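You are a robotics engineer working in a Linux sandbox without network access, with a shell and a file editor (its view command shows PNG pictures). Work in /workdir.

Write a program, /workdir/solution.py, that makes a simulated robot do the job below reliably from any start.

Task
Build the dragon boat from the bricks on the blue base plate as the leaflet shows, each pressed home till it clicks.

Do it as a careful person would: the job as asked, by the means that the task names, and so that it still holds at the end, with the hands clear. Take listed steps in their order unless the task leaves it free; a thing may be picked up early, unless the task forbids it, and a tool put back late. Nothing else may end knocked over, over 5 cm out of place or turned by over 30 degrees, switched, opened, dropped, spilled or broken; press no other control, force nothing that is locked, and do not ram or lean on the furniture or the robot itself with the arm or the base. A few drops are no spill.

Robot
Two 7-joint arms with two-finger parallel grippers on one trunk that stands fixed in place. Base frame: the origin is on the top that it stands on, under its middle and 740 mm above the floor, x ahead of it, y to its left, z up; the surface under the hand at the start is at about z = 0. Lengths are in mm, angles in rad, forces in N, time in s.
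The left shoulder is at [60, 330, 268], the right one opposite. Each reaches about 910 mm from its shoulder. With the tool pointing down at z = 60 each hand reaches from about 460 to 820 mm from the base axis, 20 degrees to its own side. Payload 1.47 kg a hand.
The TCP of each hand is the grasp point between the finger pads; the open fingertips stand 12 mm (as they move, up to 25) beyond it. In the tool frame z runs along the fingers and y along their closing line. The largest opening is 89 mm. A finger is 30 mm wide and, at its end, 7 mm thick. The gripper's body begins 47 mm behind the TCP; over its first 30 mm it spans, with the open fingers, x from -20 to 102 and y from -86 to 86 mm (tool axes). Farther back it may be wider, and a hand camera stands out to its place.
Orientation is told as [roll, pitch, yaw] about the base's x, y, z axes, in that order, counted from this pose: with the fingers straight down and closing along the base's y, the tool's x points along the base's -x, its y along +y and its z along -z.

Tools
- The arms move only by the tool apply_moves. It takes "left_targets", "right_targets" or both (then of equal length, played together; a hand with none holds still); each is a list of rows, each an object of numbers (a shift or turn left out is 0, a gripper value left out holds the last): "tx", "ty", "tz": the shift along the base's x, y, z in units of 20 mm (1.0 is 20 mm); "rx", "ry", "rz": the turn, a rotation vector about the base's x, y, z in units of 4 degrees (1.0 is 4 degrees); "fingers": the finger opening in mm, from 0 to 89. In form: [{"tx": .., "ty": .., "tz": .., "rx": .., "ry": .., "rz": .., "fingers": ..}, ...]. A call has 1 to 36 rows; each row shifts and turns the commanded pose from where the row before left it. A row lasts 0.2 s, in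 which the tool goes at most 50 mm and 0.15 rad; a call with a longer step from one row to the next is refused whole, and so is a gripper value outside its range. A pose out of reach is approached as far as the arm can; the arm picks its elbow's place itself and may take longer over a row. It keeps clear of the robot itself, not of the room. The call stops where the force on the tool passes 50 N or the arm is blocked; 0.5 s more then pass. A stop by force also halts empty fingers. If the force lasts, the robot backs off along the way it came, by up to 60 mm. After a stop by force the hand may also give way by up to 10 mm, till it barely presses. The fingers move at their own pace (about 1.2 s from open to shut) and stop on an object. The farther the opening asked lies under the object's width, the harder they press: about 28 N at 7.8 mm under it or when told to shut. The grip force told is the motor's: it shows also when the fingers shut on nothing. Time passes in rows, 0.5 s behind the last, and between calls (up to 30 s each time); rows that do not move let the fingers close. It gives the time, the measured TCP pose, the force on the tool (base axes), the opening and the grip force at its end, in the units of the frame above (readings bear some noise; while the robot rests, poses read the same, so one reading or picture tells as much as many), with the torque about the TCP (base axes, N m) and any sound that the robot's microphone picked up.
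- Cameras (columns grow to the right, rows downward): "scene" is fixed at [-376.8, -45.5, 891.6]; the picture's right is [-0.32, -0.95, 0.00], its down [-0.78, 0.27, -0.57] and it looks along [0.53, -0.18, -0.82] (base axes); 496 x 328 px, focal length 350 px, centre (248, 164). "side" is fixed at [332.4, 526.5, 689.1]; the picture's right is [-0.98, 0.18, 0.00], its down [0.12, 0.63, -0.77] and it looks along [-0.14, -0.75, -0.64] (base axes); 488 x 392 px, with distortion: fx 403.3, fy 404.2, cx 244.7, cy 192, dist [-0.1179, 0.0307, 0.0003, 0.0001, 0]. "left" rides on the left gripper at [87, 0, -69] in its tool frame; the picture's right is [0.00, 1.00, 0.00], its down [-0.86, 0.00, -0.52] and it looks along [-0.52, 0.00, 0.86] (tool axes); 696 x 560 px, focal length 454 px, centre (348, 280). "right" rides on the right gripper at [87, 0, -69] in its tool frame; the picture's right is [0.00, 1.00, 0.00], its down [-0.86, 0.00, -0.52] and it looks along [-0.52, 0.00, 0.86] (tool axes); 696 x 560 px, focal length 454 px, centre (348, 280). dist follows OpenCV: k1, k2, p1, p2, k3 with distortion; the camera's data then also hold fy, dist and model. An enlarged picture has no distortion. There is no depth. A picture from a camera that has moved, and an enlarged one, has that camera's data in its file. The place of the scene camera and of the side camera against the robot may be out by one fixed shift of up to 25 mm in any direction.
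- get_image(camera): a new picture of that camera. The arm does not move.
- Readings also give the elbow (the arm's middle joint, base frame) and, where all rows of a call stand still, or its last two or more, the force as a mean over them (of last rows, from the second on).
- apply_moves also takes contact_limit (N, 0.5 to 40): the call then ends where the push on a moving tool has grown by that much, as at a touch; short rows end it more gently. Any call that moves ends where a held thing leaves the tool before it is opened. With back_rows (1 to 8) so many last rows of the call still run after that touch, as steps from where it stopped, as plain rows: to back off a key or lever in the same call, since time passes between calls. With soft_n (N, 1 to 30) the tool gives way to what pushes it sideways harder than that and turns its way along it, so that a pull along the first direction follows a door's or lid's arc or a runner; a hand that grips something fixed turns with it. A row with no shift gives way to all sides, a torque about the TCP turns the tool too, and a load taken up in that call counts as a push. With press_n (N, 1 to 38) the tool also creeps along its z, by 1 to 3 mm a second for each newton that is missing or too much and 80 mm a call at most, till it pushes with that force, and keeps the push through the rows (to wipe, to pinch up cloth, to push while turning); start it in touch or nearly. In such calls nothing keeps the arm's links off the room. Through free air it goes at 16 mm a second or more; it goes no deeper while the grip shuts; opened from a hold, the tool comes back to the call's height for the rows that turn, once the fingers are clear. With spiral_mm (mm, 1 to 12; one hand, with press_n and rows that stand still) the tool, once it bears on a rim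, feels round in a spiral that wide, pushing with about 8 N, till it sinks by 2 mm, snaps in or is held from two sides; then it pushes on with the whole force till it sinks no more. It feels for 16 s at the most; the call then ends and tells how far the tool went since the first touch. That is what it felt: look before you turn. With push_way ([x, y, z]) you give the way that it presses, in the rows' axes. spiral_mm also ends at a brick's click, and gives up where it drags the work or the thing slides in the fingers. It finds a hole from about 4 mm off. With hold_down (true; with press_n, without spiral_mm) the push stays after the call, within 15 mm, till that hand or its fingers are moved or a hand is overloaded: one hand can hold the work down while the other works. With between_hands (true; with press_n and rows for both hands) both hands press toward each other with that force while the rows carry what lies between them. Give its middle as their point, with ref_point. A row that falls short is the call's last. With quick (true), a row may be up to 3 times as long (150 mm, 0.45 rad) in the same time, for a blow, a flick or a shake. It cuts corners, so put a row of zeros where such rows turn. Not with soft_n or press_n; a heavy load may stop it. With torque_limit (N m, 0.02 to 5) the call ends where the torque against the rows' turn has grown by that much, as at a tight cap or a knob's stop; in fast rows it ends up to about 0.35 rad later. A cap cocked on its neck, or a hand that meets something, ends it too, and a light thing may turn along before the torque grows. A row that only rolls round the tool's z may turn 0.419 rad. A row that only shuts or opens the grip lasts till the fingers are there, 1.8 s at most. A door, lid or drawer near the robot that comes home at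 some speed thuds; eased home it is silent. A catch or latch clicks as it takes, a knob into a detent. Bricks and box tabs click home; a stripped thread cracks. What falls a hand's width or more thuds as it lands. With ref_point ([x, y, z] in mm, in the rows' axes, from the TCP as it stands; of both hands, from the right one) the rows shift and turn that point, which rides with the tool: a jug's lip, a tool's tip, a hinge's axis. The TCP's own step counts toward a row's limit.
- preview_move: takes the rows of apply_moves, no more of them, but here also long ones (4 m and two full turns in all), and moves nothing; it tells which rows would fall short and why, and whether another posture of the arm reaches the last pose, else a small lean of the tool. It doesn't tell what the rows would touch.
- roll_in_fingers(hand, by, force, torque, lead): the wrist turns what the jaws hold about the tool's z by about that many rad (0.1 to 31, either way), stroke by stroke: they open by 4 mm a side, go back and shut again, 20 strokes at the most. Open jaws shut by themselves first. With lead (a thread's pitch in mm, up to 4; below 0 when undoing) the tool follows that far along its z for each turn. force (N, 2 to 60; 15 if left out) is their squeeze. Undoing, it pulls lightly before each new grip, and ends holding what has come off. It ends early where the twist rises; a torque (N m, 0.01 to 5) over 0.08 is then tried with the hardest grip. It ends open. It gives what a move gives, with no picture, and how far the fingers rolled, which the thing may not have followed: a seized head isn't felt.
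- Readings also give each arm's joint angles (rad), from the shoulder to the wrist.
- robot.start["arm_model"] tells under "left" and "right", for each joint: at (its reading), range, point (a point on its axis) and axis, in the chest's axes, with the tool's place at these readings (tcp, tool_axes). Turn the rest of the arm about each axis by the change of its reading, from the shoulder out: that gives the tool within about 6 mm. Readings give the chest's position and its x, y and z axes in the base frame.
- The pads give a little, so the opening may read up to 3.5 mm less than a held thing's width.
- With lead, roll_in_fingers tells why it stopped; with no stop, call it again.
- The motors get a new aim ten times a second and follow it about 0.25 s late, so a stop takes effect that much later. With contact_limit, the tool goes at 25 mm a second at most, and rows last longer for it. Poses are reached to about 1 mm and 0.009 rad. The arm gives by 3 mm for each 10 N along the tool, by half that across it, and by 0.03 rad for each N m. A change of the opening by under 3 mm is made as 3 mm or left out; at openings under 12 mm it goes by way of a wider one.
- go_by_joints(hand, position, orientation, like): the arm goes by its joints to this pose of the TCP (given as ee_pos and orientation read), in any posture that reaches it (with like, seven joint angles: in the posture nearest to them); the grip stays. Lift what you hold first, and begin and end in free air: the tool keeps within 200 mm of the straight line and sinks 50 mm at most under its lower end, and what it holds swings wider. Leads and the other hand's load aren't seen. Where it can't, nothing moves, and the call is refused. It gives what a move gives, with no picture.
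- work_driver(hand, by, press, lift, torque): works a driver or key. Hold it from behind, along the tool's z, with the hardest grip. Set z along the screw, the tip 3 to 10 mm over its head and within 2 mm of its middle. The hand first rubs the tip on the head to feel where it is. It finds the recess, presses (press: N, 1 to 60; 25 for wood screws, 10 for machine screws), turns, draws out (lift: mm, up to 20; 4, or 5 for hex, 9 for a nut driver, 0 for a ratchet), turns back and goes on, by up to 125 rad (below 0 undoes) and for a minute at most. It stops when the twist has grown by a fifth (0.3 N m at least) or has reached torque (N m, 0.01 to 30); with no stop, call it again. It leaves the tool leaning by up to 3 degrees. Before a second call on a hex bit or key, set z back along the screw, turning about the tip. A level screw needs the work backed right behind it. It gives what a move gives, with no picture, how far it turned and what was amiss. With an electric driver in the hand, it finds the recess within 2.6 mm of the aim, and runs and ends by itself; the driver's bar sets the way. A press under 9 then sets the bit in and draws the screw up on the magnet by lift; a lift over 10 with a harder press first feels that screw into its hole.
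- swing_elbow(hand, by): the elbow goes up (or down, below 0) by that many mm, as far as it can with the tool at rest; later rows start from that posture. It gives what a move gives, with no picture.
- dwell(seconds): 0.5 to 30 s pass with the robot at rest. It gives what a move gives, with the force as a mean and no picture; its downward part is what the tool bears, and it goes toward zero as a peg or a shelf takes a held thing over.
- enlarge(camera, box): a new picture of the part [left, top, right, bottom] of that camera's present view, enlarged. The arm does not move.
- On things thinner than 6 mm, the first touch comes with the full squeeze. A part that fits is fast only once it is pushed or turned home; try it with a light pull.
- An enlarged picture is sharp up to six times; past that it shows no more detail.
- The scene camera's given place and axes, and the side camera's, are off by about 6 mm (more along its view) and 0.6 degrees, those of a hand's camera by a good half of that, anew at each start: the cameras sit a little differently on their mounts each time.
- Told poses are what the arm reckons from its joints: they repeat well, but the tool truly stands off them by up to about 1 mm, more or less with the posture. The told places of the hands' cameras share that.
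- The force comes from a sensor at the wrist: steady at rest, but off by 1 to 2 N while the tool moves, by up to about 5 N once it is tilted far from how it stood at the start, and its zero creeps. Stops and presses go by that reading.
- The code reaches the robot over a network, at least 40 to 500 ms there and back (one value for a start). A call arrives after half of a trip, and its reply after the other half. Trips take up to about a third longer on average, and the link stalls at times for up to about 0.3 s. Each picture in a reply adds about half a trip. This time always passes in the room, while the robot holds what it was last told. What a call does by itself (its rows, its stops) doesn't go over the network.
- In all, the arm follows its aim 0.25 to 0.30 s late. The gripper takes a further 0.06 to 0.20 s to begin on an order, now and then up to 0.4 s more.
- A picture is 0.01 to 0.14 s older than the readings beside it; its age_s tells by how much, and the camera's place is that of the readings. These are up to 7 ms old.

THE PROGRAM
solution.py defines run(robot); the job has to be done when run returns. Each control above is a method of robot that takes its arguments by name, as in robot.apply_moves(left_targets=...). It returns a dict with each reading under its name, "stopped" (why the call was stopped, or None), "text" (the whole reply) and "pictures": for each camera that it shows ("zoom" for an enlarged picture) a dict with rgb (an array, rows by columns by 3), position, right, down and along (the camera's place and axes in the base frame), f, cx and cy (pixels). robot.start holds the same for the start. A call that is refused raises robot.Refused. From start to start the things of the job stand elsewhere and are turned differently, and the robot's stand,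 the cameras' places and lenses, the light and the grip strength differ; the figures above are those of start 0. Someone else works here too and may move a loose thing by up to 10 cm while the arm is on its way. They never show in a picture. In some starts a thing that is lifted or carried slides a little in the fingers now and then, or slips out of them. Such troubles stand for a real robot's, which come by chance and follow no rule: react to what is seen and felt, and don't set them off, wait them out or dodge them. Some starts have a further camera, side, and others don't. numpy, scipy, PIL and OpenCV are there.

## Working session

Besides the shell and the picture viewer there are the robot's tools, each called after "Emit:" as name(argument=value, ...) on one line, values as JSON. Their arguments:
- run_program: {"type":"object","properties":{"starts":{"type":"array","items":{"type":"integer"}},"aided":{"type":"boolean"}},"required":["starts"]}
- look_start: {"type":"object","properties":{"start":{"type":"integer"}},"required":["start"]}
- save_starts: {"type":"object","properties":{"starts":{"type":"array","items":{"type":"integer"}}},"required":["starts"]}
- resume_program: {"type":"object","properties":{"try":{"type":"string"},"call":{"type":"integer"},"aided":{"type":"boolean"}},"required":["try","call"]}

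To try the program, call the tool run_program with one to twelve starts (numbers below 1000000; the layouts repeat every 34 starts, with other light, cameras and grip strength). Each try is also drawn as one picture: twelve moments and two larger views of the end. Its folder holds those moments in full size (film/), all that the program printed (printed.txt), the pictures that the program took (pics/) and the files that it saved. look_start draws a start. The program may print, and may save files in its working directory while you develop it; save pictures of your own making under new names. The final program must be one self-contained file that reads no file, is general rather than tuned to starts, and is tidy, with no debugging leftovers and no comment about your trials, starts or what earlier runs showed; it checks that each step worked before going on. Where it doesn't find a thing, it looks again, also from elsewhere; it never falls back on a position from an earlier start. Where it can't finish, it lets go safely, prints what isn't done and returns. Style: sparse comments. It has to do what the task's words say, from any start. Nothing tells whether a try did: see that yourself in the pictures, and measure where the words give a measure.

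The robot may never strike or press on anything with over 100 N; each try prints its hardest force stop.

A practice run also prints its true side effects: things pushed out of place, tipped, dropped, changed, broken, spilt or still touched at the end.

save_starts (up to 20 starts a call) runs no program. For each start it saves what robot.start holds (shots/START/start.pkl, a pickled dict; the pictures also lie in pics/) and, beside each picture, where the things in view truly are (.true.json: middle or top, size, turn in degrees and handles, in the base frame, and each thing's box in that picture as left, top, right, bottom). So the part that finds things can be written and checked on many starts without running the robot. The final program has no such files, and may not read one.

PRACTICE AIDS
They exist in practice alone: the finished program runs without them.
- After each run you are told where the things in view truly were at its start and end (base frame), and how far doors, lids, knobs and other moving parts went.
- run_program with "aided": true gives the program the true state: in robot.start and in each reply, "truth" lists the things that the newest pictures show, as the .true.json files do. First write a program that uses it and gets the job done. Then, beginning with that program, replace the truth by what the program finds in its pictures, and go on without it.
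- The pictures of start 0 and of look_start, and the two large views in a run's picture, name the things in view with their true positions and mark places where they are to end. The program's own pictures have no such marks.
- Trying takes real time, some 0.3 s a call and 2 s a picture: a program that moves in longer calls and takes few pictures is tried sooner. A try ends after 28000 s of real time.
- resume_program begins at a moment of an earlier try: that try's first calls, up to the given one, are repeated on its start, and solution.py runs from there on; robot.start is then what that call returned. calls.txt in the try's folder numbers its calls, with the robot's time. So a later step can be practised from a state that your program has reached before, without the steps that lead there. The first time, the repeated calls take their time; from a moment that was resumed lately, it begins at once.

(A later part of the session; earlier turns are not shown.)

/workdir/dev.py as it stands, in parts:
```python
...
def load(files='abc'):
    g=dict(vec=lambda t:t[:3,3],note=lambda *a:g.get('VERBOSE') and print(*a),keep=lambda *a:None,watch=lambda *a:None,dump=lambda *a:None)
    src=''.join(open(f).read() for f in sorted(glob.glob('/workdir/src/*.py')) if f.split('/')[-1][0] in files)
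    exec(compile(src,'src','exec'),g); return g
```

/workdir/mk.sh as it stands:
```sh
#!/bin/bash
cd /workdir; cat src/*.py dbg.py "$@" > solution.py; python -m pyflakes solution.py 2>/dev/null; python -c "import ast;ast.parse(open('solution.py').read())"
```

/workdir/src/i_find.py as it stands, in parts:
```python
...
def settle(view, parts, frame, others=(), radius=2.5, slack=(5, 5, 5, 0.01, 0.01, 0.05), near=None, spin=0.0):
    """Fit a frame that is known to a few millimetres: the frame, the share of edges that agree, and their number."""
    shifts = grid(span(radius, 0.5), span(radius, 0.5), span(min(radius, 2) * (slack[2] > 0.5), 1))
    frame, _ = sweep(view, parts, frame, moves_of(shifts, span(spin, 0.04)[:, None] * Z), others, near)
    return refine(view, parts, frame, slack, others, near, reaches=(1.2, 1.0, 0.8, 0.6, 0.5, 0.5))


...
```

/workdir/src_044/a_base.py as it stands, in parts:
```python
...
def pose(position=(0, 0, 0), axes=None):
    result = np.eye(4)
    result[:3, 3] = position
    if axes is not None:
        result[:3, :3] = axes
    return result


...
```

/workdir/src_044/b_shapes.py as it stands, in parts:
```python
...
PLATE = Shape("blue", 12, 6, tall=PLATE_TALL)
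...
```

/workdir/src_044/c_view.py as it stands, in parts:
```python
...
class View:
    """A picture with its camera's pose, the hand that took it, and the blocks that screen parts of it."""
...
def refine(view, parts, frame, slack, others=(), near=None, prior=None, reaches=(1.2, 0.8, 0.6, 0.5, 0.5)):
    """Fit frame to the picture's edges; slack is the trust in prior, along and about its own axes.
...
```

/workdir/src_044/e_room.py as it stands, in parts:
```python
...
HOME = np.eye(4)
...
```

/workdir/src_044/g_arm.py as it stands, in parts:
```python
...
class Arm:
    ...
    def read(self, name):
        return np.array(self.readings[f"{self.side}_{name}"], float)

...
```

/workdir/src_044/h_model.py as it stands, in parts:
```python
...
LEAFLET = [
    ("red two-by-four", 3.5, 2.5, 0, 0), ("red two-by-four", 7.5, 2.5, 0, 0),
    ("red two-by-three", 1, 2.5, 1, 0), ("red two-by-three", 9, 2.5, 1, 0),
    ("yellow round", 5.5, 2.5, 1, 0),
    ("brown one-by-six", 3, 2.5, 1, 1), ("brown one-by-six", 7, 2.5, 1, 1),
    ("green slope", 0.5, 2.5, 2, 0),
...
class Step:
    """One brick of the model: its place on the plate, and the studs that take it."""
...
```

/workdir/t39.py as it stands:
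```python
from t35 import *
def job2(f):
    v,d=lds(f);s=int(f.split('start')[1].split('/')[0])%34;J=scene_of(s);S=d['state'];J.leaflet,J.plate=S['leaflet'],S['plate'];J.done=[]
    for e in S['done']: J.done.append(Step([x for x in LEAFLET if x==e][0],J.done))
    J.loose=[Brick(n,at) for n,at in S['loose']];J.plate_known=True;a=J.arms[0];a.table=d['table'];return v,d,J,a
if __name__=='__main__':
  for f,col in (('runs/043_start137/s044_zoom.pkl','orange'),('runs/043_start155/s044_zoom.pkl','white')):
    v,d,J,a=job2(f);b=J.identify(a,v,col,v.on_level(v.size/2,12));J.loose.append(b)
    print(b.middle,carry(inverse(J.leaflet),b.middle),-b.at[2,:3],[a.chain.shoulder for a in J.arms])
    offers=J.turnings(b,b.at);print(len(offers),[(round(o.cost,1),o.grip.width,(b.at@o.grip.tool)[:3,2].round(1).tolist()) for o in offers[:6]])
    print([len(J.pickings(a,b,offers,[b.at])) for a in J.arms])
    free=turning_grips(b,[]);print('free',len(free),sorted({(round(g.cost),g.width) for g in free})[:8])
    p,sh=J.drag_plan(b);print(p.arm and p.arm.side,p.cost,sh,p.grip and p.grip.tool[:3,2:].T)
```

Emit:
run_program(starts=[189,192,193,197], aided=true)

```text
start 189: the program ran to its end; ended at 1038 s after 858 calls; force stops 0; side effects: none; picture: runs/046_start189/film.png
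truly, at the start (base frame, mm): blue base plate middle [443.0, 137.0, 5.0], turned -111.0 degrees; red two-by-four brick middle [719.0, 511.0, 12.0], turned 126.0 degrees; red two-by-four brick middle [731.0, 375.0, 12.0], turned -155.0 degrees; red two-by-three brick middle [281.0, 11.0, 12.0], turned 119.0 degrees; red two-by-three brick middle [266.0, 360.0, 12.0], turned -165.0 degrees; yellow round brick middle [98.0, -135.0, 12.0], turned -150.0 degrees; brown one-by-six brick middle [236.0, 97.0, 12.0], turned 140.0 degrees; brown one-by-six brick middle [514.0, 330.0, 12.0], turned 98.0 degrees; green two-by-two sloped brick middle [168.0, 294.0, 12.0], turned 24.0 degrees; green two-by-two brick middle [191.0, 69.0, 12.0], turned 43.0 degrees; green two-by-three brick middle [189.0, -43.0, 12.0], turned -18.0 degrees; orange two-by-two sloped brick middle [47.0, 131.0, 12.0], turned 158.0 degrees; white round brick middle [430.0, 367.0, 12.0], turned 162.0 degrees; white round brick middle [641.0, 312.0, 12.0], turned 48.0 degrees; leaflet middle [596.0, -4.0, 133.0], turned -135.0 degrees
truly, at the end (base frame, mm): blue base plate middle [438.0, 139.0, 5.0], turned -112.0 degrees; red two-by-four brick middle [426.0, 109.0, 18.0], turned 68.0 degrees; red two-by-four brick middle [450.0, 168.0, 18.0], turned -112.0 degrees; red two-by-three brick middle [465.0, 205.0, 37.0], turned 68.0 degrees; red two-by-three brick middle [417.0, 87.0, 37.0], turned -112.0 degrees; yellow round brick middle [438.0, 139.0, 37.0], turned 68.0 degrees; brown one-by-six brick middle [429.0, 116.0, 37.0], turned -22.0 degrees; brown one-by-six brick middle [453.0, 176.0, 37.0], turned -22.0 degrees; green two-by-two sloped brick middle [468.0, 213.0, 57.0], turned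 -112.0 degrees; green two-by-two brick middle [414.0, 79.0, 57.0], turned 68.0 degrees; green two-by-three brick middle [411.0, 72.0, 76.0], turned 68.0 degrees; orange two-by-two sloped brick middle [420.0, 94.0, 95.0], turned 68.0 degrees; white round brick middle [418.0, 69.0, 95.0], turned 133.0 degrees; white round brick middle [403.0, 75.0, 95.0], turned 24.0 degrees
The dragon boat is built: all bricks have clicked home.

start 192: the program ran to its end; ended at 1523 s after 1304 calls; force stops 0; side effects: none; picture: runs/046_start192/film.png
truly, at the start (base frame, mm): blue base plate middle [447.0, 196.0, 5.0], turned -51.0 degrees; red two-by-four brick middle [597.0, 328.0, 12.0], turned -14.0 degrees; red two-by-four brick middle [240.0, 300.0, 12.0], turned 89.0 degrees; red two-by-three brick middle [315.0, 128.0, 12.0], turned 176.0 degrees; red two-by-three brick middle [572.0, 537.0, 12.0], turned 26.0 degrees; yellow round brick middle [106.0, 20.0, 12.0], turned -125.0 degrees; brown one-by-six brick middle [33.0, 130.0, 12.0], turned -67.0 degrees; brown one-by-six brick middle [461.0, 570.0, 12.0], turned 140.0 degrees; green two-by-two sloped brick middle [211.0, 171.0, 12.0], turned -108.0 degrees; green two-by-two brick middle [304.0, -25.0, 12.0], turned -1.0 degrees; green two-by-three brick middle [152.0, -31.0, 12.0], turned -171.0 degrees; orange two-by-two sloped brick middle [282.0, 68.0, 12.0], turned -90.0 degrees; white round brick middle [576.0, 469.0, 12.0], turned 110.0 degrees; white round brick middle [653.0, 354.0, 12.0], turned 97.0 degrees; leaflet middle [601.0, 23.0, 133.0], turned -134.0 degrees
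truly, at the end (base frame, mm): blue base plate middle [435.0, 197.0, 5.0], turned -50.0 degrees; red two-by-four brick middle [415.0, 222.0, 18.0], turned -50.0 degrees; red two-by-four brick middle [456.0, 172.0, 18.0], turned -50.0 degrees; red two-by-three brick middle [471.0, 154.0, 37.0], turned 130.0 degrees; red two-by-three brick middle [389.0, 253.0, 37.0], turned -50.0 degrees; yellow round brick middle [435.0, 197.0, 37.0], turned -140.0 degrees; brown one-by-six brick middle [451.0, 179.0, 37.0], turned 40.0 degrees; brown one-by-six brick middle [410.0, 228.0, 37.0], turned -141.0 degrees; green two-by-two sloped brick middle [384.0, 259.0, 56.0], turned -51.0 degrees; green two-by-two brick middle [476.0, 148.0, 57.0], turned 40.0 degrees; green two-by-three brick middle [481.0, 142.0, 76.0], turned -50.0 degrees; orange two-by-two sloped brick middle [466.0, 160.0, 95.0], turned 130.0 degrees; white round brick middle [487.0, 147.0, 95.0], turned -92.0 degrees; white round brick middle [475.0, 137.0, 95.0], turned 109.0 degrees
After 3 bricks: the fingers did not get the brick.
Not finished. Not set in: none. Set in but not clicked home: 0.

start 193: the program ran to its end; ended at 1193 s after 854 calls; force stops 0; side effects: none; picture: runs/046_start193/film.png
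truly, at the start (base frame, mm): blue base plate middle [334.0, -75.0, 5.0], turned 32.0 degrees; red two-by-four brick middle [226.0, 261.0, 12.0], turned 140.0 degrees; red two-by-four brick middle [218.0, 390.0, 12.0], turned 174.0 degrees; red two-by-three brick middle [99.0, -14.0, 12.0], turned -104.0 degrees; red two-by-three brick middle [446.0, 224.0, 12.0], turned 153.0 degrees; yellow round brick middle [332.0, -207.0, 12.0], turned -142.0 degrees; brown one-by-six brick middle [249.0, -248.0, 12.0], turned 78.0 degrees; brown one-by-six brick middle [28.0, 152.0, 12.0], turned 94.0 degrees; green two-by-two sloped brick middle [317.0, -292.0, 12.0], turned -149.0 degrees; green two-by-two brick middle [420.0, -264.0, 12.0], turned -76.0 degrees; green two-by-three brick middle [181.0, -286.0, 12.0], turned -110.0 degrees; orange two-by-two sloped brick middle [139.0, -78.0, 12.0], turned -40.0 degrees; white round brick middle [220.0, 131.0, 12.0], turned -100.0 degrees; white round brick middle [319.0, 315.0, 12.0], turned -38.0 degrees; leaflet middle [580.0, -51.0, 133.0], turned -90.0 degrees
truly, at the end (base frame, mm): blue base plate middle [328.0, -75.0, 5.0], turned 32.0 degrees; red two-by-four brick middle [301.0, -92.0, 18.0], turned 32.0 degrees; red two-by-four brick middle [355.0, -58.0, 18.0], turned -148.0 degrees; red two-by-three brick middle [376.0, -45.0, 37.0], turned -148.0 degrees; red two-by-three brick middle [267.0, -113.0, 37.0], turned 32.0 degrees; yellow round brick middle [328.0, -75.0, 38.0], turned 122.0 degrees; brown one-by-six brick middle [294.0, -96.0, 37.0], turned 122.0 degrees; brown one-by-six brick middle [349.0, -62.0, 37.0], turned 122.0 degrees; green two-by-two sloped brick middle [260.0, -117.0, 57.0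], turned 32.0 degrees; green two-by-two brick middle [382.0, -41.0, 57.0], turned 122.0 degrees; green two-by-three brick middle [389.0, -36.0, 76.0], turned 32.0 degrees; orange two-by-two sloped brick middle [369.0, -49.0, 95.0], turned -148.0 degrees; white round brick middle [385.0, -30.0, 95.0], turned 82.0 degrees; white round brick middle [393.0, -43.0, 95.0], turned 24.0 degrees
After 6 bricks: the fingers did not get the brick.
The dragon boat is built: all bricks have clicked home.

start 197: the program ran to its end; ended at 1173 s after 870 calls; force stops 0; side effects: none; picture: runs/046_start197/film.png
truly, at the start (base frame, mm): blue base plate middle [299.0, 148.0, 5.0], turned -90.0 degrees; red two-by-four brick middle [356.0, 480.0, 12.0], turned -79.0 degrees; red two-by-four brick middle [284.0, 481.0, 12.0], turned -8.0 degrees; red two-by-three brick middle [418.0, 5.0, 12.0], turned 39.0 degrees; red two-by-three brick middle [271.0, 341.0, 12.0], turned -134.0 degrees; yellow round brick middle [239.0, -119.0, 12.0], turned 148.0 degrees; brown one-by-six brick middle [179.0, 48.0, 12.0], turned 166.0 degrees; brown one-by-six brick middle [170.0, 215.0, 12.0], turned -10.0 degrees; green two-by-two sloped brick middle [60.0, -116.0, 12.0], turned -111.0 degrees; green two-by-two brick middle [348.0, -177.0, 12.0], turned 86.0 degrees; green two-by-three brick middle [219.0, -292.0, 12.0], turned -169.0 degrees; orange two-by-two sloped brick middle [446.0, -139.0, 12.0], turned 165.0 degrees; white round brick middle [182.0, 294.0, 12.0], turned -25.0 degrees; white round brick middle [70.0, 512.0, 12.0], turned -59.0 degrees; leaflet middle [563.0, 191.0, 133.0], turned -89.0 degrees
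truly, at the end (base frame, mm): blue base plate middle [297.0, 145.0, 5.0], turned -90.0 degrees; red two-by-four brick middle [297.0, 113.0, 18.0], turned -90.0 degrees; red two-by-four brick middle [297.0, 177.0, 18.0], turned 90.0 degrees; red two-by-three brick middle [297.0, 217.0, 37.0], turned 90.0 degrees; red two-by-three brick middle [297.0, 89.0, 37.0], turned 90.0 degrees; yellow round brick middle [297.0, 145.0, 37.0], turned 90.0 degrees; brown one-by-six brick middle [297.0, 185.0, 37.0], turned 180.0 degrees; brown one-by-six brick middle [297.0, 121.0, 37.0], turned 0.0 degrees; green two-by-two sloped brick middle [297.0, 225.0, 57.0], turned -90.0 degrees; green two-by-two brick middle [297.0, 81.0, 57.0], turned 0.0 degrees; green two-by-three brick middle [296.0, 73.0, 76.0], turned -90.0 degrees; orange two-by-two sloped brick middle [296.0, 97.0, 95.0], turned 90.0 degrees; white round brick middle [304.0, 73.0, 95.0], turned 51.0 degrees; white round brick middle [288.0, 73.0, 95.0], turned -104.0 degrees
After 11 bricks: the brick slipped out of the fingers.
The dragon boat is built: all bricks have clicked home.
```

```bash
cd /workdir; for s in 189 193 197; do echo == $s; grep -e "^push" -e OVER -e pop -e SEAT runs/046_start$s/log.txt | tr -s ' ' | tail -n 14 | cut -c1-330; done
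```

```text
== 189
push 4(1,0.1) 5(1,0.1) 4(1,0.0) 4(1,0.4) 6(1,0.8) 9(1,0.9) 3(1,0.8) 2(1,0.3) | 0 1.25 [-1.35 0.54 -6.6 ]
push 2(1,0.3) 4(1,0.1) 3(1,0.1) 4(1,0.1) 4(1,0.3) 8(1,0.3) 3(0,0.8) 1(1,0.8) | 0 1.26 [-0.76 0.34 -6.6 ]
OVER orange slope 3
push 0(0,0.3) 0(0,0.3) 3(1,0.5) 4(1,0.6) 5(0,0.4) 7(1,0.3) 9(2,0.3) 11(1,0.6) 11(1,0.6) 13(1,0.6) 14(1,0.5) 15(1,0.5) 11(0,0.5) 7(1,0.5) 3(1,0.3) 3(1,0.3) 1(0,0.4) | 0 3.28 [ -2.46 -2.43 -16.5 ]
OVER white round 1
push -0(0,0.3) -0(0,0.2) -0(0,0.9) 0(0,0.5) 0(0,0.1) 2(1,0.4) 4(1,0.6) 5(2,0.6) 6(1,0.6) 8(1,0.6) 9(0,0.5) 5(1,0.4) 3(2,0.2) 1(0,0.1) | 0 2.87 [ -1.21 -1.47 -12.1 ]
OVER orange slope 3
push 0(0,0.3) 0(0,0.3) 2(0,0.6) 6(2,0.8) 7(0,0.8) 8(1,0.8) 9(1,0.7) 10(1,0.7) 14(2,0.7) 15(1,0.7) 10(0,0.7) 5(1,0.4) 2(1,0.4) 2(1,0.3) -0(0,0.6) | 0 3.33 [ -2.14 -2.41 -15.4 ]
OVER white round 1
push -0(0,0.3) -0(0,0.4) -0(0,1.0) -0(0,0.8) -0(1,0.3) 2(1,0.1) 4(1,0.1) 5(0,0.1) 7(1,0.1) 9(2,0.1) 4(1,0.1) 3(0,0.4) 1(1,0.4) | 0 2.86 [ -1.61 0.37 -11. ]
OVER orange slope 6
push 0(0,0.3) -0(0,0.4) 2(1,0.4) 5(1,0.8) 9(3,0.8) 10(1,0.8) 14(1,0.6) 15(1,0.6) 17(0,0.6) 18(1,0.6) 19(1,0.5) 20(1,0.5) 22(0,0.5) 23(0,0.4) 19(1,0.5) 15(1,0.5) 13(3,0.6) 6(1,0.6) 4(1,0.3) 3(1,0.6) 0(1,0.5) | 0 3.31 [ -4.08 -6.23 -23.1 ]
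OVER orange slope 8
push 0(0,0.2) 0(0,0.5) 1(0,0.3) 5(1,0.4) 8(3,0.3) 10(3,0.4) 13(2,0.3) 17(1,0.3) 18(2,0.2) 19(1,0.2) 20(1,0.2) 22(1,0.2) 22(1,0.2) 24(0,0.2) 26(1,0.2) 27(1,0.2) 28(0,0.3) 30(1,0.3) 25(2,0.3) 22(1,0.2) 17(2,0.1) 12(0,0.2) 8(1,0.3) 4(1,0.3) 3(1,0.3) 1(0,0.3) | 0 2.63 [ -6.11 -6.49 -28.6 ]
== 193
push 4(1,0.0) 3(2,0.2) 4(1,0.1) 4(0,0.1) 6(1,0.2) 4(0,0.2) 0(1,0.5) | 0 1.67 [ 0.07 1.8 -5.5 ]
push 4(1,0.2) 5(1,0.3) 4(1,0.1) 4(1,0.0) 6(1,0.0) 3(1,0.4) 1(1,0.9) | 0 1.75 [-0.37 -0.78 -5.5 ]
OVER orange slope 3
push 0(0,0.3) 0(0,0.6) 3(1,0.4) 5(2,0.4) 6(1,0.4) 8(2,0.4) 10(0,0.5) 10(1,0.9) 13(1,0.9) 14(0,1.0) 16(1,1.0) 12(1,0.9) 8(2,0.8) 3(1,0.6) 1(0,0.6) | 0 2.86 [ -3.17 3.85 -15.4 ]
OVER white round 1
push -0(0,0.1) -0(0,0.1) 0(0,0.4) 0(0,0.2) 0(0,0.8) 4(1,0.6) 5(1,0.6) 6(1,0.6) 8(2,0.6) 4(1,0.2) 3(0,0.3) 0(0,1.0) | 0 4.94 [-1.09 1.11 -9.9 ]
OVER orange slope 3
push -0(0,0.1) -0(0,0.3) 2(1,0.6) 5(2,0.6) 7(1,0.6) 7(1,0.6) 9(1,0.5) 11(1,0.4) 12(1,0.4) 13(1,0.4) 16(1,0.4) 11(1,0.4) 6(1,0.4) 3(1,0.4) 2(1,0.4) -0(0,0.4) | 0 3.01 [ -2.78 3.53 -16.5 ]
OVER white round 1
push -0(0,0.2) -0(0,1.1) -0(0,0.6) -0(0,0.4) -0(0,0.9) 2(1,0.5) 7(2,0.4) 7(1,0.4) 9(1,0.4) 5(2,0.3) 1(0,1.0) | 0 3.01 [-0.41 1.25 -9.9 ]
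OVER orange slope 6
push 0(0,0.2) 0(0,0.2) 3(1,0.6) 7(2,0.6) 9(1,0.6) 11(1,0.5) 13(0,0.5) 15(2,0.6) 15(1,0.4) 17(0,0.4) 18(1,0.4) 20(1,0.3) 23(1,0.3) 16(2,0.3) 13(1,0.4) 9(1,0.4) 5(0,0.4) 2(1,0.4) | 0 2.90 [ -4.13 4.55 -20.9 ]
OVER orange slope 8
push 0(0,0.2) 0(0,0.2) 2(0,0.5) 7(2,0.2) 12(4,0.2) 13(2,0.1) 16(1,0.1) 19(1,0.0) 19(2,0.2) 21(1,0.2) 23(1,0.2) 26(1,0.2) 28(2,0.2) 23(1,0.2) 17(1,0.2) 13(0,0.2) 9(1,0.3) 4(1,0.3) 1(1,0.9) | 0 3.04 [ -4.64 5.04 -23.1 ]
== 197
push 4(1,0.1) 4(1,0.4) 4(1,0.0) 6(1,0.1) 6(1,0.3) 8(2,0.2) 5(1,0.9) 1(0,0.8) | 0 1.91 [-0.44 -0.56 -6.6 ]
push 4(1,0.1) 4(1,0.2) 4(1,0.1) 5(1,0.1) 7(1,0.1) 4(1,0.1) 1(0,0.2) | 0 2.04 [-0.74 -1.25 -5.5 ]
OVER orange slope 3
push 0(0,0.5) 0(0,0.5) 2(1,0.4) 4(1,0.4) 5(1,0.4) 7(0,0.4) 11(2,0.4) 12(1,0.6) 14(1,0.6) 15(0,0.6) 9(1,0.6) 6(2,0.5) 3(1,0.5) 0(0,0.4) | 0 3.59 [ -2.2 -3.81 -14.3 ]
OVER white round 1
push -0(0,0.1) -0(0,0.1) -0(0,0.1) -0(0,0.8) 0(0,0.2) 2(1,0.2) 4(1,0.5) 5(0,0.4) 8(2,0.5) 9(2,0.5) 5(0,0.5) 3(0,0.3) 1(0,0.4) | 0 3.04 [ -0.61 -1.35 -11. ]
OVER orange slope 3
push -0(0,0.2) -0(0,0.2) 2(0,0.7) 5(1,0.7) 6(1,0.4) 8(2,0.4) 9(1,0.4) 12(1,0.4) 14(2,0.4) 14(0,0.2) 10(0,0.2) 4(1,0.7) 3(0,0.6) 1(0,0.8) | 0 3.07 [ -1.3 -2.83 -14.3 ]
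OVER white round 1
push -0(0,0.4) 0(0,0.1) -0(0,0.1) -0(0,0.2) 1(0,0.5) 5(2,0.5) 6(2,0.5) 6(0,0.4) 12(1,0.4) 4(1,0.4) 1(0,0.6) | 0 3.07 [-1.49 -1.39 -9.9 ]
OVER orange slope 6
push 0(0,0.4) 0(0,1.0) 3(1,0.4) 6(2,0.8) 11(3,1.4) 10(1,1.4) 15(1,1.3) 16(1,1.3) 17(1,1.2) 19(1,1.2) 20(0,1.1) 21(1,1.1) 23(1,1.1) 18(1,1.1) 15(1,1.1) 9(3,1.0) 5(1,0.8) 3(1,0.2) 1(0,0.5) | 0 2.92 [ -2.86 -4.72 -20.9 ]
OVER orange slope 8
push -0(0,0.4) -0(0,0.6) 2(1,0.3) 6(2,0.3) 11(4,0.6) 14(2,0.6) 17(2,0.6) 18(0,0.5) 20(1,0.5) 20(1,0.4) 22(1,0.4) 23(1,0.4) 25(0,0.4) 28(1,0.3) 21(2,0.4) 18(0,0.4) 13(0,0.2) 8(1,0.2) 4(1,0.6) 1(1,0.8) | 0 2.91 [ -3.58 -5.53 -23.1 ]
```

```bash
cd /workdir && s=192; grep -e "^push" -e OVER -e pop -e click -e SEAT -e STEP -e END -e GAUGE runs/046_start$s/log.txt | tr -s ' ' | sed -e 's/apply_moves //' | cut -c1-260 | tail -n 85
```

```text
STEP red two-by-three right 1.64 [ -8. 0. 31.57 180. -0. 0. ]
 ! right t=278 ['heard: click'] [474.6 161.5 56.5] 31.60
push 6(1,0.3) 10(3,0.2) 12(1,0.1) 11(0,0.1) 12(2,0.2) 16(1,0.2) 17(0,0.3) 19(1,0.3) 20(0,0.3) 20(1,0.4) 22(0,0.4) 23(1,0.4) 24(1,0.3) 25(1,0.3) 22(1,0.3) 16(1,0.3) 13(2,0.2) 10(1,0.3) 5(1,0.4) 3(1,0.4) 3(1,0.4) 1(0,1.6) | 0 1.69 [ -4.96 -5.8 -22. ]
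STEP yellow round right 7.82 [ 9.57 0. 34.3 -0. -157.08 -0. ]
 ! right t=335 ['heard: click'] [449.7 189.8 59.5] 31.60
push 7(2,0.4) 9(2,0.3) 8(1,0.3) 11(1,0.2) 13(1,0.2) 14(2,0.2) 15(1,0.2) 17(1,0.2) 18(2,0.2) 18(1,0.3) 20(1,0.3) 16(1,0.3) 14(0,0.3) 10(1,0.4) 5(1,0.4) 3(1,0.5) 2(1,0.2) | 0 1.37 [ -4.92 -3.88 -17.6 ]
STEP brown one-by-six left 4.59 [ 35. 0. 31.99 0. 180. 0. ]
push 5(1,0.0) 4(1,0.2) 4(1,0.2) 5(1,0.1) 9(2,0.0) 2(1,0.4) 1(0,0.7) | 1 2.38 [-0.97 1.26 -5.5 ]
SEAT brown one-by-six 1
 ! right t=436 ['heard: click'] [417.3 228.5 73.3] 0.00
push -0(0,0.1) 0(0,0.2) 2(1,0.5) 4(1,0.6) 6(1,0.6) 7(1,0.6) 8(0,0.5) 9(1,0.6) 11(1,0.6) 12(1,0.6) 8(0,0.5) 6(0,0.5) 3(0,0.6) 1(0,0.6) | 0 2.86 [ -1.57 -2.55 -15.4 ]
STEP brown one-by-six left 8.01 [ 35. 0. 31.99 0. 180. 0. ]
 ! left t=504 ['heard: click'] [483.4 202.6 57.3] 15.50
push 4(0,0.1) 5(0,0.0) 5(0,0.1) 8(2,0.1) 3(1,0.5) -1(0,0.9) | 0 2.70 [-0.17 0.53 -4.4 ]
STEP green slope left 3.99 [ 4.88 -0. 33.46 -179.1 0. 17.97]
SEAT green slope 1
 ! left t=577 ['heard: click, pop'] [390.7 266.3 53.4] 46.10
SEAT red two-by-three 1
 ! right t=604 ['heard: click'] [410.7 234.9 73.5] 0.00
push -0(0,0.1) -0(0,0.4) 1(0,0.4) 4(0,0.6) 5(1,0.6) 6(1,0.6) 7(0,0.6) 9(1,0.6) 9(0,0.5) 11(1,0.5) 11(1,0.5) 13(1,0.5) 9(1,0.5) 6(1,0.5) 3(1,0.3) 3(0,0.3) 2(1,0.2) 1(0,0.6) | 0 2.58 [ -0.81 -3.61 -17.6 ]
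STEP green two-by-two left 1.71 [ 0. 0. 31.57 180. -0. 0. ]
 ! left t=662 ['heard: click'] [480.3 149.4 76.6] 31.60
push 7(2,0.3) 9(1,0.3) 9(1,0.4) 12(2,0.3) 13(0,0.2) 15(0,0.2) 16(1,0.2) 18(1,0.1) 21(0,0.1) 23(1,0.4) 22(1,0.3) 23(2,0.2) 19(1,0.2) 14(1,0.3) 10(1,0.6) 4(0,0.5) 2(1,0.4) 1(0,1.4) | 0 1.72 [ -7.49 3.52 -17.6 ]
STEP green two-by-three left 2.05 [ -8. 0. 31.57 0. 180. 0. ]
 ! left t=711 ['heard: click'] [480.1 148.5 95.7] 31.60
push 6(2,0.1) 10(2,0.4) 9(1,0.4) 12(0,0.4) 14(1,0.4) 15(1,0.3) 17(1,0.2) 18(1,0.1) 21(1,0.2) 21(1,0.2) 23(1,0.4) 25(1,0.4) 20(1,0.4) 15(1,0.3) 8(2,0.2) 6(1,0.2) 3(1,0.1) -1(0,1.2) | 0 2.26 [ -5.47 3.62 -17.6 ]
STEP orange slope right 1.70 [ -8. 0. 31.57 0. 180. 0. ]
 ! right t=768 ['heard: click'] [475.2 156.3 114.6] 31.60
push 5(2,0.3) 4(1,0.4) 7(1,0.3) 8(1,0.3) 8(1,0.3) 6(1,0.3) 2(1,0.2) 1(0,0.4) | 0 3.02 [-1.23 -1.57 -7.7 ]
STEP white round left 1.71 [ 11. 0. 44.03 0. 180. 0. ]
 ! left t=822 ['heard: click'] [486.2 129.4 127. ] 9.70
push 4(1,0.3) 4(1,0.0) 4(1,0.4) 4(0,0.3) 7(1,0.3) 3(1,0.3) 1(1,1.6) | 0 1.95 [-0.66 0.33 -5.5 ]
STEP white round left 2.82 [ 7.78 7.78 44.03 68.88 -166.3 -0. ]
 ! left t=870 ['heard: click'] [502. 146.6 127.2] 9.70
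push 4(1,0.1) 4(1,0.1) 3(2,0.3) 6(1,0.1) 7(1,0.1) 3(2,0.1) 1(1,0.1) | 0 2.75 [-0.75 0.82 -5.5 ]
OVER orange slope 3
push -0(0,0.5) -0(1,0.4) 3(1,0.4) 4(1,0.7) 6(1,0.7) 8(2,0.7) 8(1,0.6) 9(1,0.4) 11(1,0.5) 13(1,0.6) 14(1,0.6) 17(1,0.6) 11(1,0.6) 6(1,0.5) 5(1,0.7) 1(0,0.7) | 0 2.60 [ -4.73 1.25 -16.5 ]
OVER white round 1
 ! left t=920 ['heard: pop'] [478.3 137.3 130.5] 0.00
push -0(0,0.2) -0(0,0.2) -0(0,0.1) -0(0,0.3) -0(0,1.1) 2(0,0.2) 4(2,0.9) 5(1,1.4) 7(1,1.3) 8(1,1.6) 10(1,1.7) 10(2,1.5) 13(0,1.7) 7(2,1.4) 5(0,1.1) 2(1,0.8) | 1 3.03 [ -2. 0.54 -14.3 ]
SEAT white round 1
push -0(0,0.0) -1(0,0.5) 1(1,0.6) 4(1,0.6) 5(1,0.4) 7(0,0.5) 7(1,0.4) 10(0,0.7) 11(1,0.9) 12(1,0.8) 8(1,0.8) 5(1,0.8) 3(0,0.3) 1(1,0.5) | 1 3.01 [ -2.52 2.1 -14.3 ]
SEAT white round 1
push 0(0,0.4) -0(0,0.4) 1(0,1.1) 3(0,0.2) 5(1,0.3) 6(1,0.4) 8(2,0.5) 9(1,0.5) 12(1,0.5) 13(1,0.5) 8(1,0.5) 4(1,0.3) 1(0,0.3) | 1 3.33 [ -3.09 0.61 -13.2 ]
SEAT red two-by-three 1
push 0(0,0.3) -0(0,0.6) 1(1,0.3) 5(1,0.6) 5(0,0.5) 6(1,0.4) 8(1,0.4) 9(1,0.4) 10(1,0.4) 12(0,0.3) 14(1,0.3) 15(1,0.3) 15(1,0.2) 16(1,0.2) 14(1,0.3) 10(1,0.4) 5(0,0.5) 3(1,0.3) 2(0,0.4) 1(1,0.4) | 1 2.60 [ -3.34 -4.7 -19.8 ]
SEAT brown one-by-six 1
push 0(0,0.0) 0(0,0.2) 1(0,0.2) 5(2,0.1) 6(1,0.2) 7(1,0.2) 8(2,0.1) 9(1,0.2) 10(1,0.4) 11(0,0.4) 12(1,0.3) 14(2,0.2) 14(1,0.4) 17(1,0.4) 12(1,0.4) 8(2,0.4) 6(1,0.1) 3(1,0.1) 2(0,0.9) 1(1,0.3) | 1 2.29 [ -2.25 -3.62 -19.8 ]
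SEAT brown one-by-six 1
push 0(0,0.3) 0(0,0.4) 2(0,0.9) 6(2,0.4) 8(2,0.4) 9(1,0.4) 11(1,0.4) 13(2,0.4) 14(2,0.3) 16(1,0.3) 10(1,0.3) 5(2,0.2) 3(1,0.4) 1(0,0.6) | 1 3.23 [ -4.75 1.69 -15.4 ]
SEAT orange slope 1
push 0(1,0.3) 0(0,0.1) 3(1,0.4) 7(2,0.4) 9(2,0.5) 10(1,0.4) 11(0,0.4) 13(1,0.4) 15(2,0.4) 16(1,0.4) 18(1,0.2) 12(1,0.4) 8(1,0.3) 5(1,0.4) 3(0,0.3) 0(0,0.7) | 1 4.15 [ -4.38 1.98 -16.5 ]
SEAT green slope 1
SEAT white round 1
 ! left t=1139 ['heard: pop'] [488.7 146.9 130.6] 0.00
push 0(0,0.2) -0(0,0.1) 0(0,0.2) 1(1,0.5) 2(1,0.3) 4(1,0.2) 6(2,0.4) 8(1,0.6) 7(0,0.8) 13(0,0.8) 6(1,0.7) 3(1,0.4) 1(0,0.1) | 2 3.04 [ -1.43 0.69 -12.1 ]
SEAT yellow round 2
push -0(0,0.3) 0(0,0.2) 2(0,0.3) 4(1,0.2) 8(2,0.2) 10(3,0.3) 12(0,0.1) 14(1,0.1) 14(1,0.1) 16(0,0.1) 17(1,0.1) 18(0,0.1) 20(1,0.1) 20(1,0.1) 21(1,0.1) 23(1,0.1) 24(1,0.2) 27(1,0.2) 22(1,0.1) 18(0,0.0) 15(1,0.1) 11(1,0.1) 7(1,0.4) 4(1,0.4) 2(1,0.2) 1(0,0.1) | 2
SEAT white round 2
push -0(0,0.2) -0(0,0.5) 0(0,0.4) 2(1,0.3) 5(1,0.3) 7(2,0.3) 7(1,0.2) 10(1,0.1) 11(1,0.1) 13(1,0.1) 9(1,0.1) 4(0,0.3) 1(1,1.3) | 2 3.36 [ -2.69 1.36 -13.2 ]
SEAT red two-by-three 2
 ! right t=1233 ['heard: click'] [406.2 235. 73.4] 0.00
push -0(0,0.1) -0(0,0.5) 2(1,0.5) 4(1,0.5) 7(0,0.5) 9(0,0.5) 12(2,0.7) 15(2,0.5) 18(2,0.5) 19(1,0.5) 21(1,0.4) 24(1,0.4) 26(1,0.4) 29(2,0.3) 29(1,0.3) 31(0,0.3) 32(1,0.2) 33(0,0.2) 35(1,0.2) 36(1,0.2) 37(0,0.3) 38(0,0.4) 38(2,0.3) 41(1,0.3) 38(0,0.4) 33(2,0.4)
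SEAT brown one-by-six 1
push 0(0,0.2) 0(0,0.5) 1(1,0.3) 5(1,0.0) 7(1,0.0) 10(2,0.0) 12(2,0.1) 14(1,0.1) 17(1,0.2) 19(1,0.3) 22(1,0.3) 23(2,0.4) 26(1,0.4) 30(4,0.4) 30(1,0.5) 32(0,0.5) 33(1,0.5) 35(2,0.5) 35(0,0.5) 37(1,0.5) 37(1,0.6) 40(1,0.6) 41(0,0.8) 37(1,0.5) 32(2,0.6) 29(0,0.4) 
SEAT brown one-by-six 1
push 0(0,0.4) 0(0,0.3) 2(1,0.3) 8(2,0.1) 11(2,0.1) 13(0,0.0) 17(1,0.0) 22(2,0.1) 26(2,0.1) 29(1,0.2) 31(1,0.2) 32(1,0.4) 34(1,0.4) 35(0,0.5) 38(1,0.5) 42(2,0.5) 33(1,0.5) 29(1,0.3) 24(0,0.1) 18(1,0.1) 11(1,0.1) 6(1,0.2) 3(1,0.4) 0(1,0.9) | 1 3.58 [-11.25 3.84 
SEAT orange slope 1
 ! left t=1375 ['heard: click'] [469.8 155.4 130.6] 0.00
push -0(0,0.1) 0(0,0.2) 3(1,0.7) 7(2,0.7) 10(1,0.7) 13(1,0.7) 16(1,0.5) 19(0,0.5) 24(2,0.4) 27(1,0.4) 29(0,0.7) 31(2,0.7) 33(1,0.8) 34(1,1.1) 36(1,1.3) 32(2,1.3) 27(2,1.2) 22(2,1.2) 15(1,1.2) 12(2,1.0) 6(1,1.0) 3(1,0.0) 1(0,0.0) | 0 3.26 [ -9.72 5.05 -28.6 ]
OVER orange slope 3
push -0(0,0.3) -1(0,0.4) 2(1,0.2) 4(2,0.3) 5(0,0.3) 9(2,0.3) 10(1,0.3) 11(1,0.7) 13(1,0.7) 15(1,0.8) 10(1,0.6) 4(1,0.6) 3(1,0.6) 1(1,0.8) | 0 2.97 [ -4.08 0.97 -14.3 ]
OVER white round 1
push -0(0,0.1) -0(0,0.2) -0(0,0.1) 0(0,0.0) 0(0,0.1) 3(1,0.1) 5(2,0.1) 5(1,0.3) 7(0,0.2) 8(1,0.2) 11(0,0.3) 5(1,0.2) 4(1,0.3) 1(0,0.3) | 0 3.07 [ -2.58 1.1 -12.1 ]
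OVER orange slope 6
push 0(0,0.4) -0(0,0.4) 3(1,0.4) 6(2,0.8) 10(1,0.7) 14(3,0.8) 14(1,0.3) 16(1,0.2) 17(1,0.3) 19(1,0.3) 20(0,0.2) 22(0,0.2) 23(1,0.3) 19(1,0.2) 14(1,0.2) 9(2,0.2) 5(1,0.1) 3(1,0.5) -0(0,0.7) | 0 3.55 [ -6.89 3.07 -20.9 ]
OVER orange slope 8
push -0(0,0.5) 0(0,0.9) 4(1,1.1) 8(2,1.1) 11(4,1.2) 13(1,1.1) 16(1,1.0) 19(1,0.9) 23(3,0.9) 24(2,0.9) 24(1,0.7) 25(2,0.6) 28(1,0.6) 28(2,0.5) 24(1,0.7) 20(1,0.8) 14(1,0.9) 9(1,0.9) 5(1,0.2) 3(1,0.4) 1(1,0.7) | 0 3.53 [ -7.63 3.25 -24.2 ]
GAUGE - - - - - .05/.06 - .11/.17 - - - - -
GAUGE - - - - -.13/-.06 .04/.09 .08/.09 - - - - - -
GAUGE - - - - - - - - - - .15/.15 - -
GAUGE - - .03/.06 - - -.05/-.04 - -.13/-.02 - - - - -
GAUGE - - - - .03/.13 .01/.01 -.06/-.05 - - - - - -
GAUGE - - - - - - .02/.07 - - .02/.03 .08/.09 - -
END 13 Counter({'click': 2, 'pop': 2}) []
```

```bash
cd /workdir && cat > t42.py <<'EOF'
from t39 import *
import re
steps=[]
for e in LEAFLET: steps.append(Step(e,steps))
def std_old(view,P,built,step):
    others=[(s,P@a) for s,a in built if a is not step.at]
    return max((refine(view,[(step.shape,HOME)],P@step.at@pose(Z*h),(.5,.5,.5,.03,.03,.01),others,reaches=(1.2,1,.8))[1:] for h in (0,2,4)))
def std_new(view,P,built,step):
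    others=[(s,P@a) for s,a in built if a is not step.at]
    return max(settle(view,[(step.shape,HOME)],P@step.at@pose(Z*h),others,3,(2,2,2,.05,.05,.01))[1:] for h in (0,3))
for run in sorted(glob.glob('runs/046_start*')):
    L=open(run+'/log.txt').read().split('\n');name=None
    for i,l in enumerate(L):
        m=re.match(r'(SEAT|OVER) (.*) \d+$',l)
        if m: name=m.group(2)
        if l.startswith('   kept') and name:
            d=pickle.load(open(f'{run}/v{int(l.split()[1]):03d}.pkl','rb'))
            v=View(dict(rgb=cv2.imdecode(d['rgb'],1),f=d['f'],cx=d['centre'][0]+.5,cy=d['centre'][1]+.5),d['camera'],d['tool'],d['opening'])
            n=d['n'];built=[(PLATE,HOME)]+[(s.shape,s.at) for s in steps[:n]]
            out=[]
            for s in [s for s in steps[:n] if s.name==name][-2:]:
                out.append('%.2f/%.2f/%d'%(std_old(v,d['P'],built,s)[0],*std_new(v,d['P'],built,s)))
            ab=['%s %.2f/%d'%(s.name[:6],*std_new(v,d['P'],built,s)) for s in steps[n:n+1]]
            if n<13 or 'white' in name: print(run[-3:],name,out,'absent',ab)
            name=None
EOF
./mk.sh; python t42.py
```

```text
189 brown one-by-six ['0.95/0.94/380'] absent ['brown  0.20/454']
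189 brown one-by-six ['0.96/0.96/428', '0.96/0.96/361'] absent ['green  0.17/212']
189 green slope ['0.86/0.87/191'] absent ['green  0.07/281']
189 white round ['0.93/0.93/109', '0.93/0.89/91'] absent []
189 white round ['0.92/0.92/117', '0.85/0.82/106'] absent []
192 brown one-by-six ['0.97/0.97/364'] absent ['brown  0.19/458']
192 green slope ['0.82/0.85/192'] absent ['green  0.17/248']
192 red two-by-three ['0.99/0.99/135', '0.00/0.00/0'] absent ['green  0.00/0']
192 white round ['0.80/0.85/119', '0.41/0.81/107'] absent []
192 white round ['0.30/0.91/117', '0.33/0.84/107'] absent []
192 white round ['0.27/0.87/117', '0.31/0.86/107'] absent []
192 white round ['0.35/0.85/117', '0.33/0.91/110'] absent []
192 white round ['0.25/0.82/118', '0.30/0.86/107'] absent []
192 white round ['0.90/0.90/117', '0.90/0.90/111'] absent []
193 brown one-by-six ['0.96/0.95/442', '0.94/0.94/385'] absent ['green  0.17/212']
193 green slope ['0.85/0.86/209'] absent ['green  0.00/0']
193 white round ['0.87/0.86/109', '0.88/0.86/117'] absent []
193 white round ['0.88/0.90/110', '0.86/0.86/119'] absent []
197 green slope ['0.84/0.84/209'] absent ['green  0.00/0']
197 red two-by-three ['0.97/0.98/126', '0.00/0.00/0'] absent ['green  0.00/0']
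197 white round ['0.94/0.92/104', '0.89/0.91/91'] absent []
197 white round ['0.93/0.94/93', '0.98/0.98/93'] absent []
```

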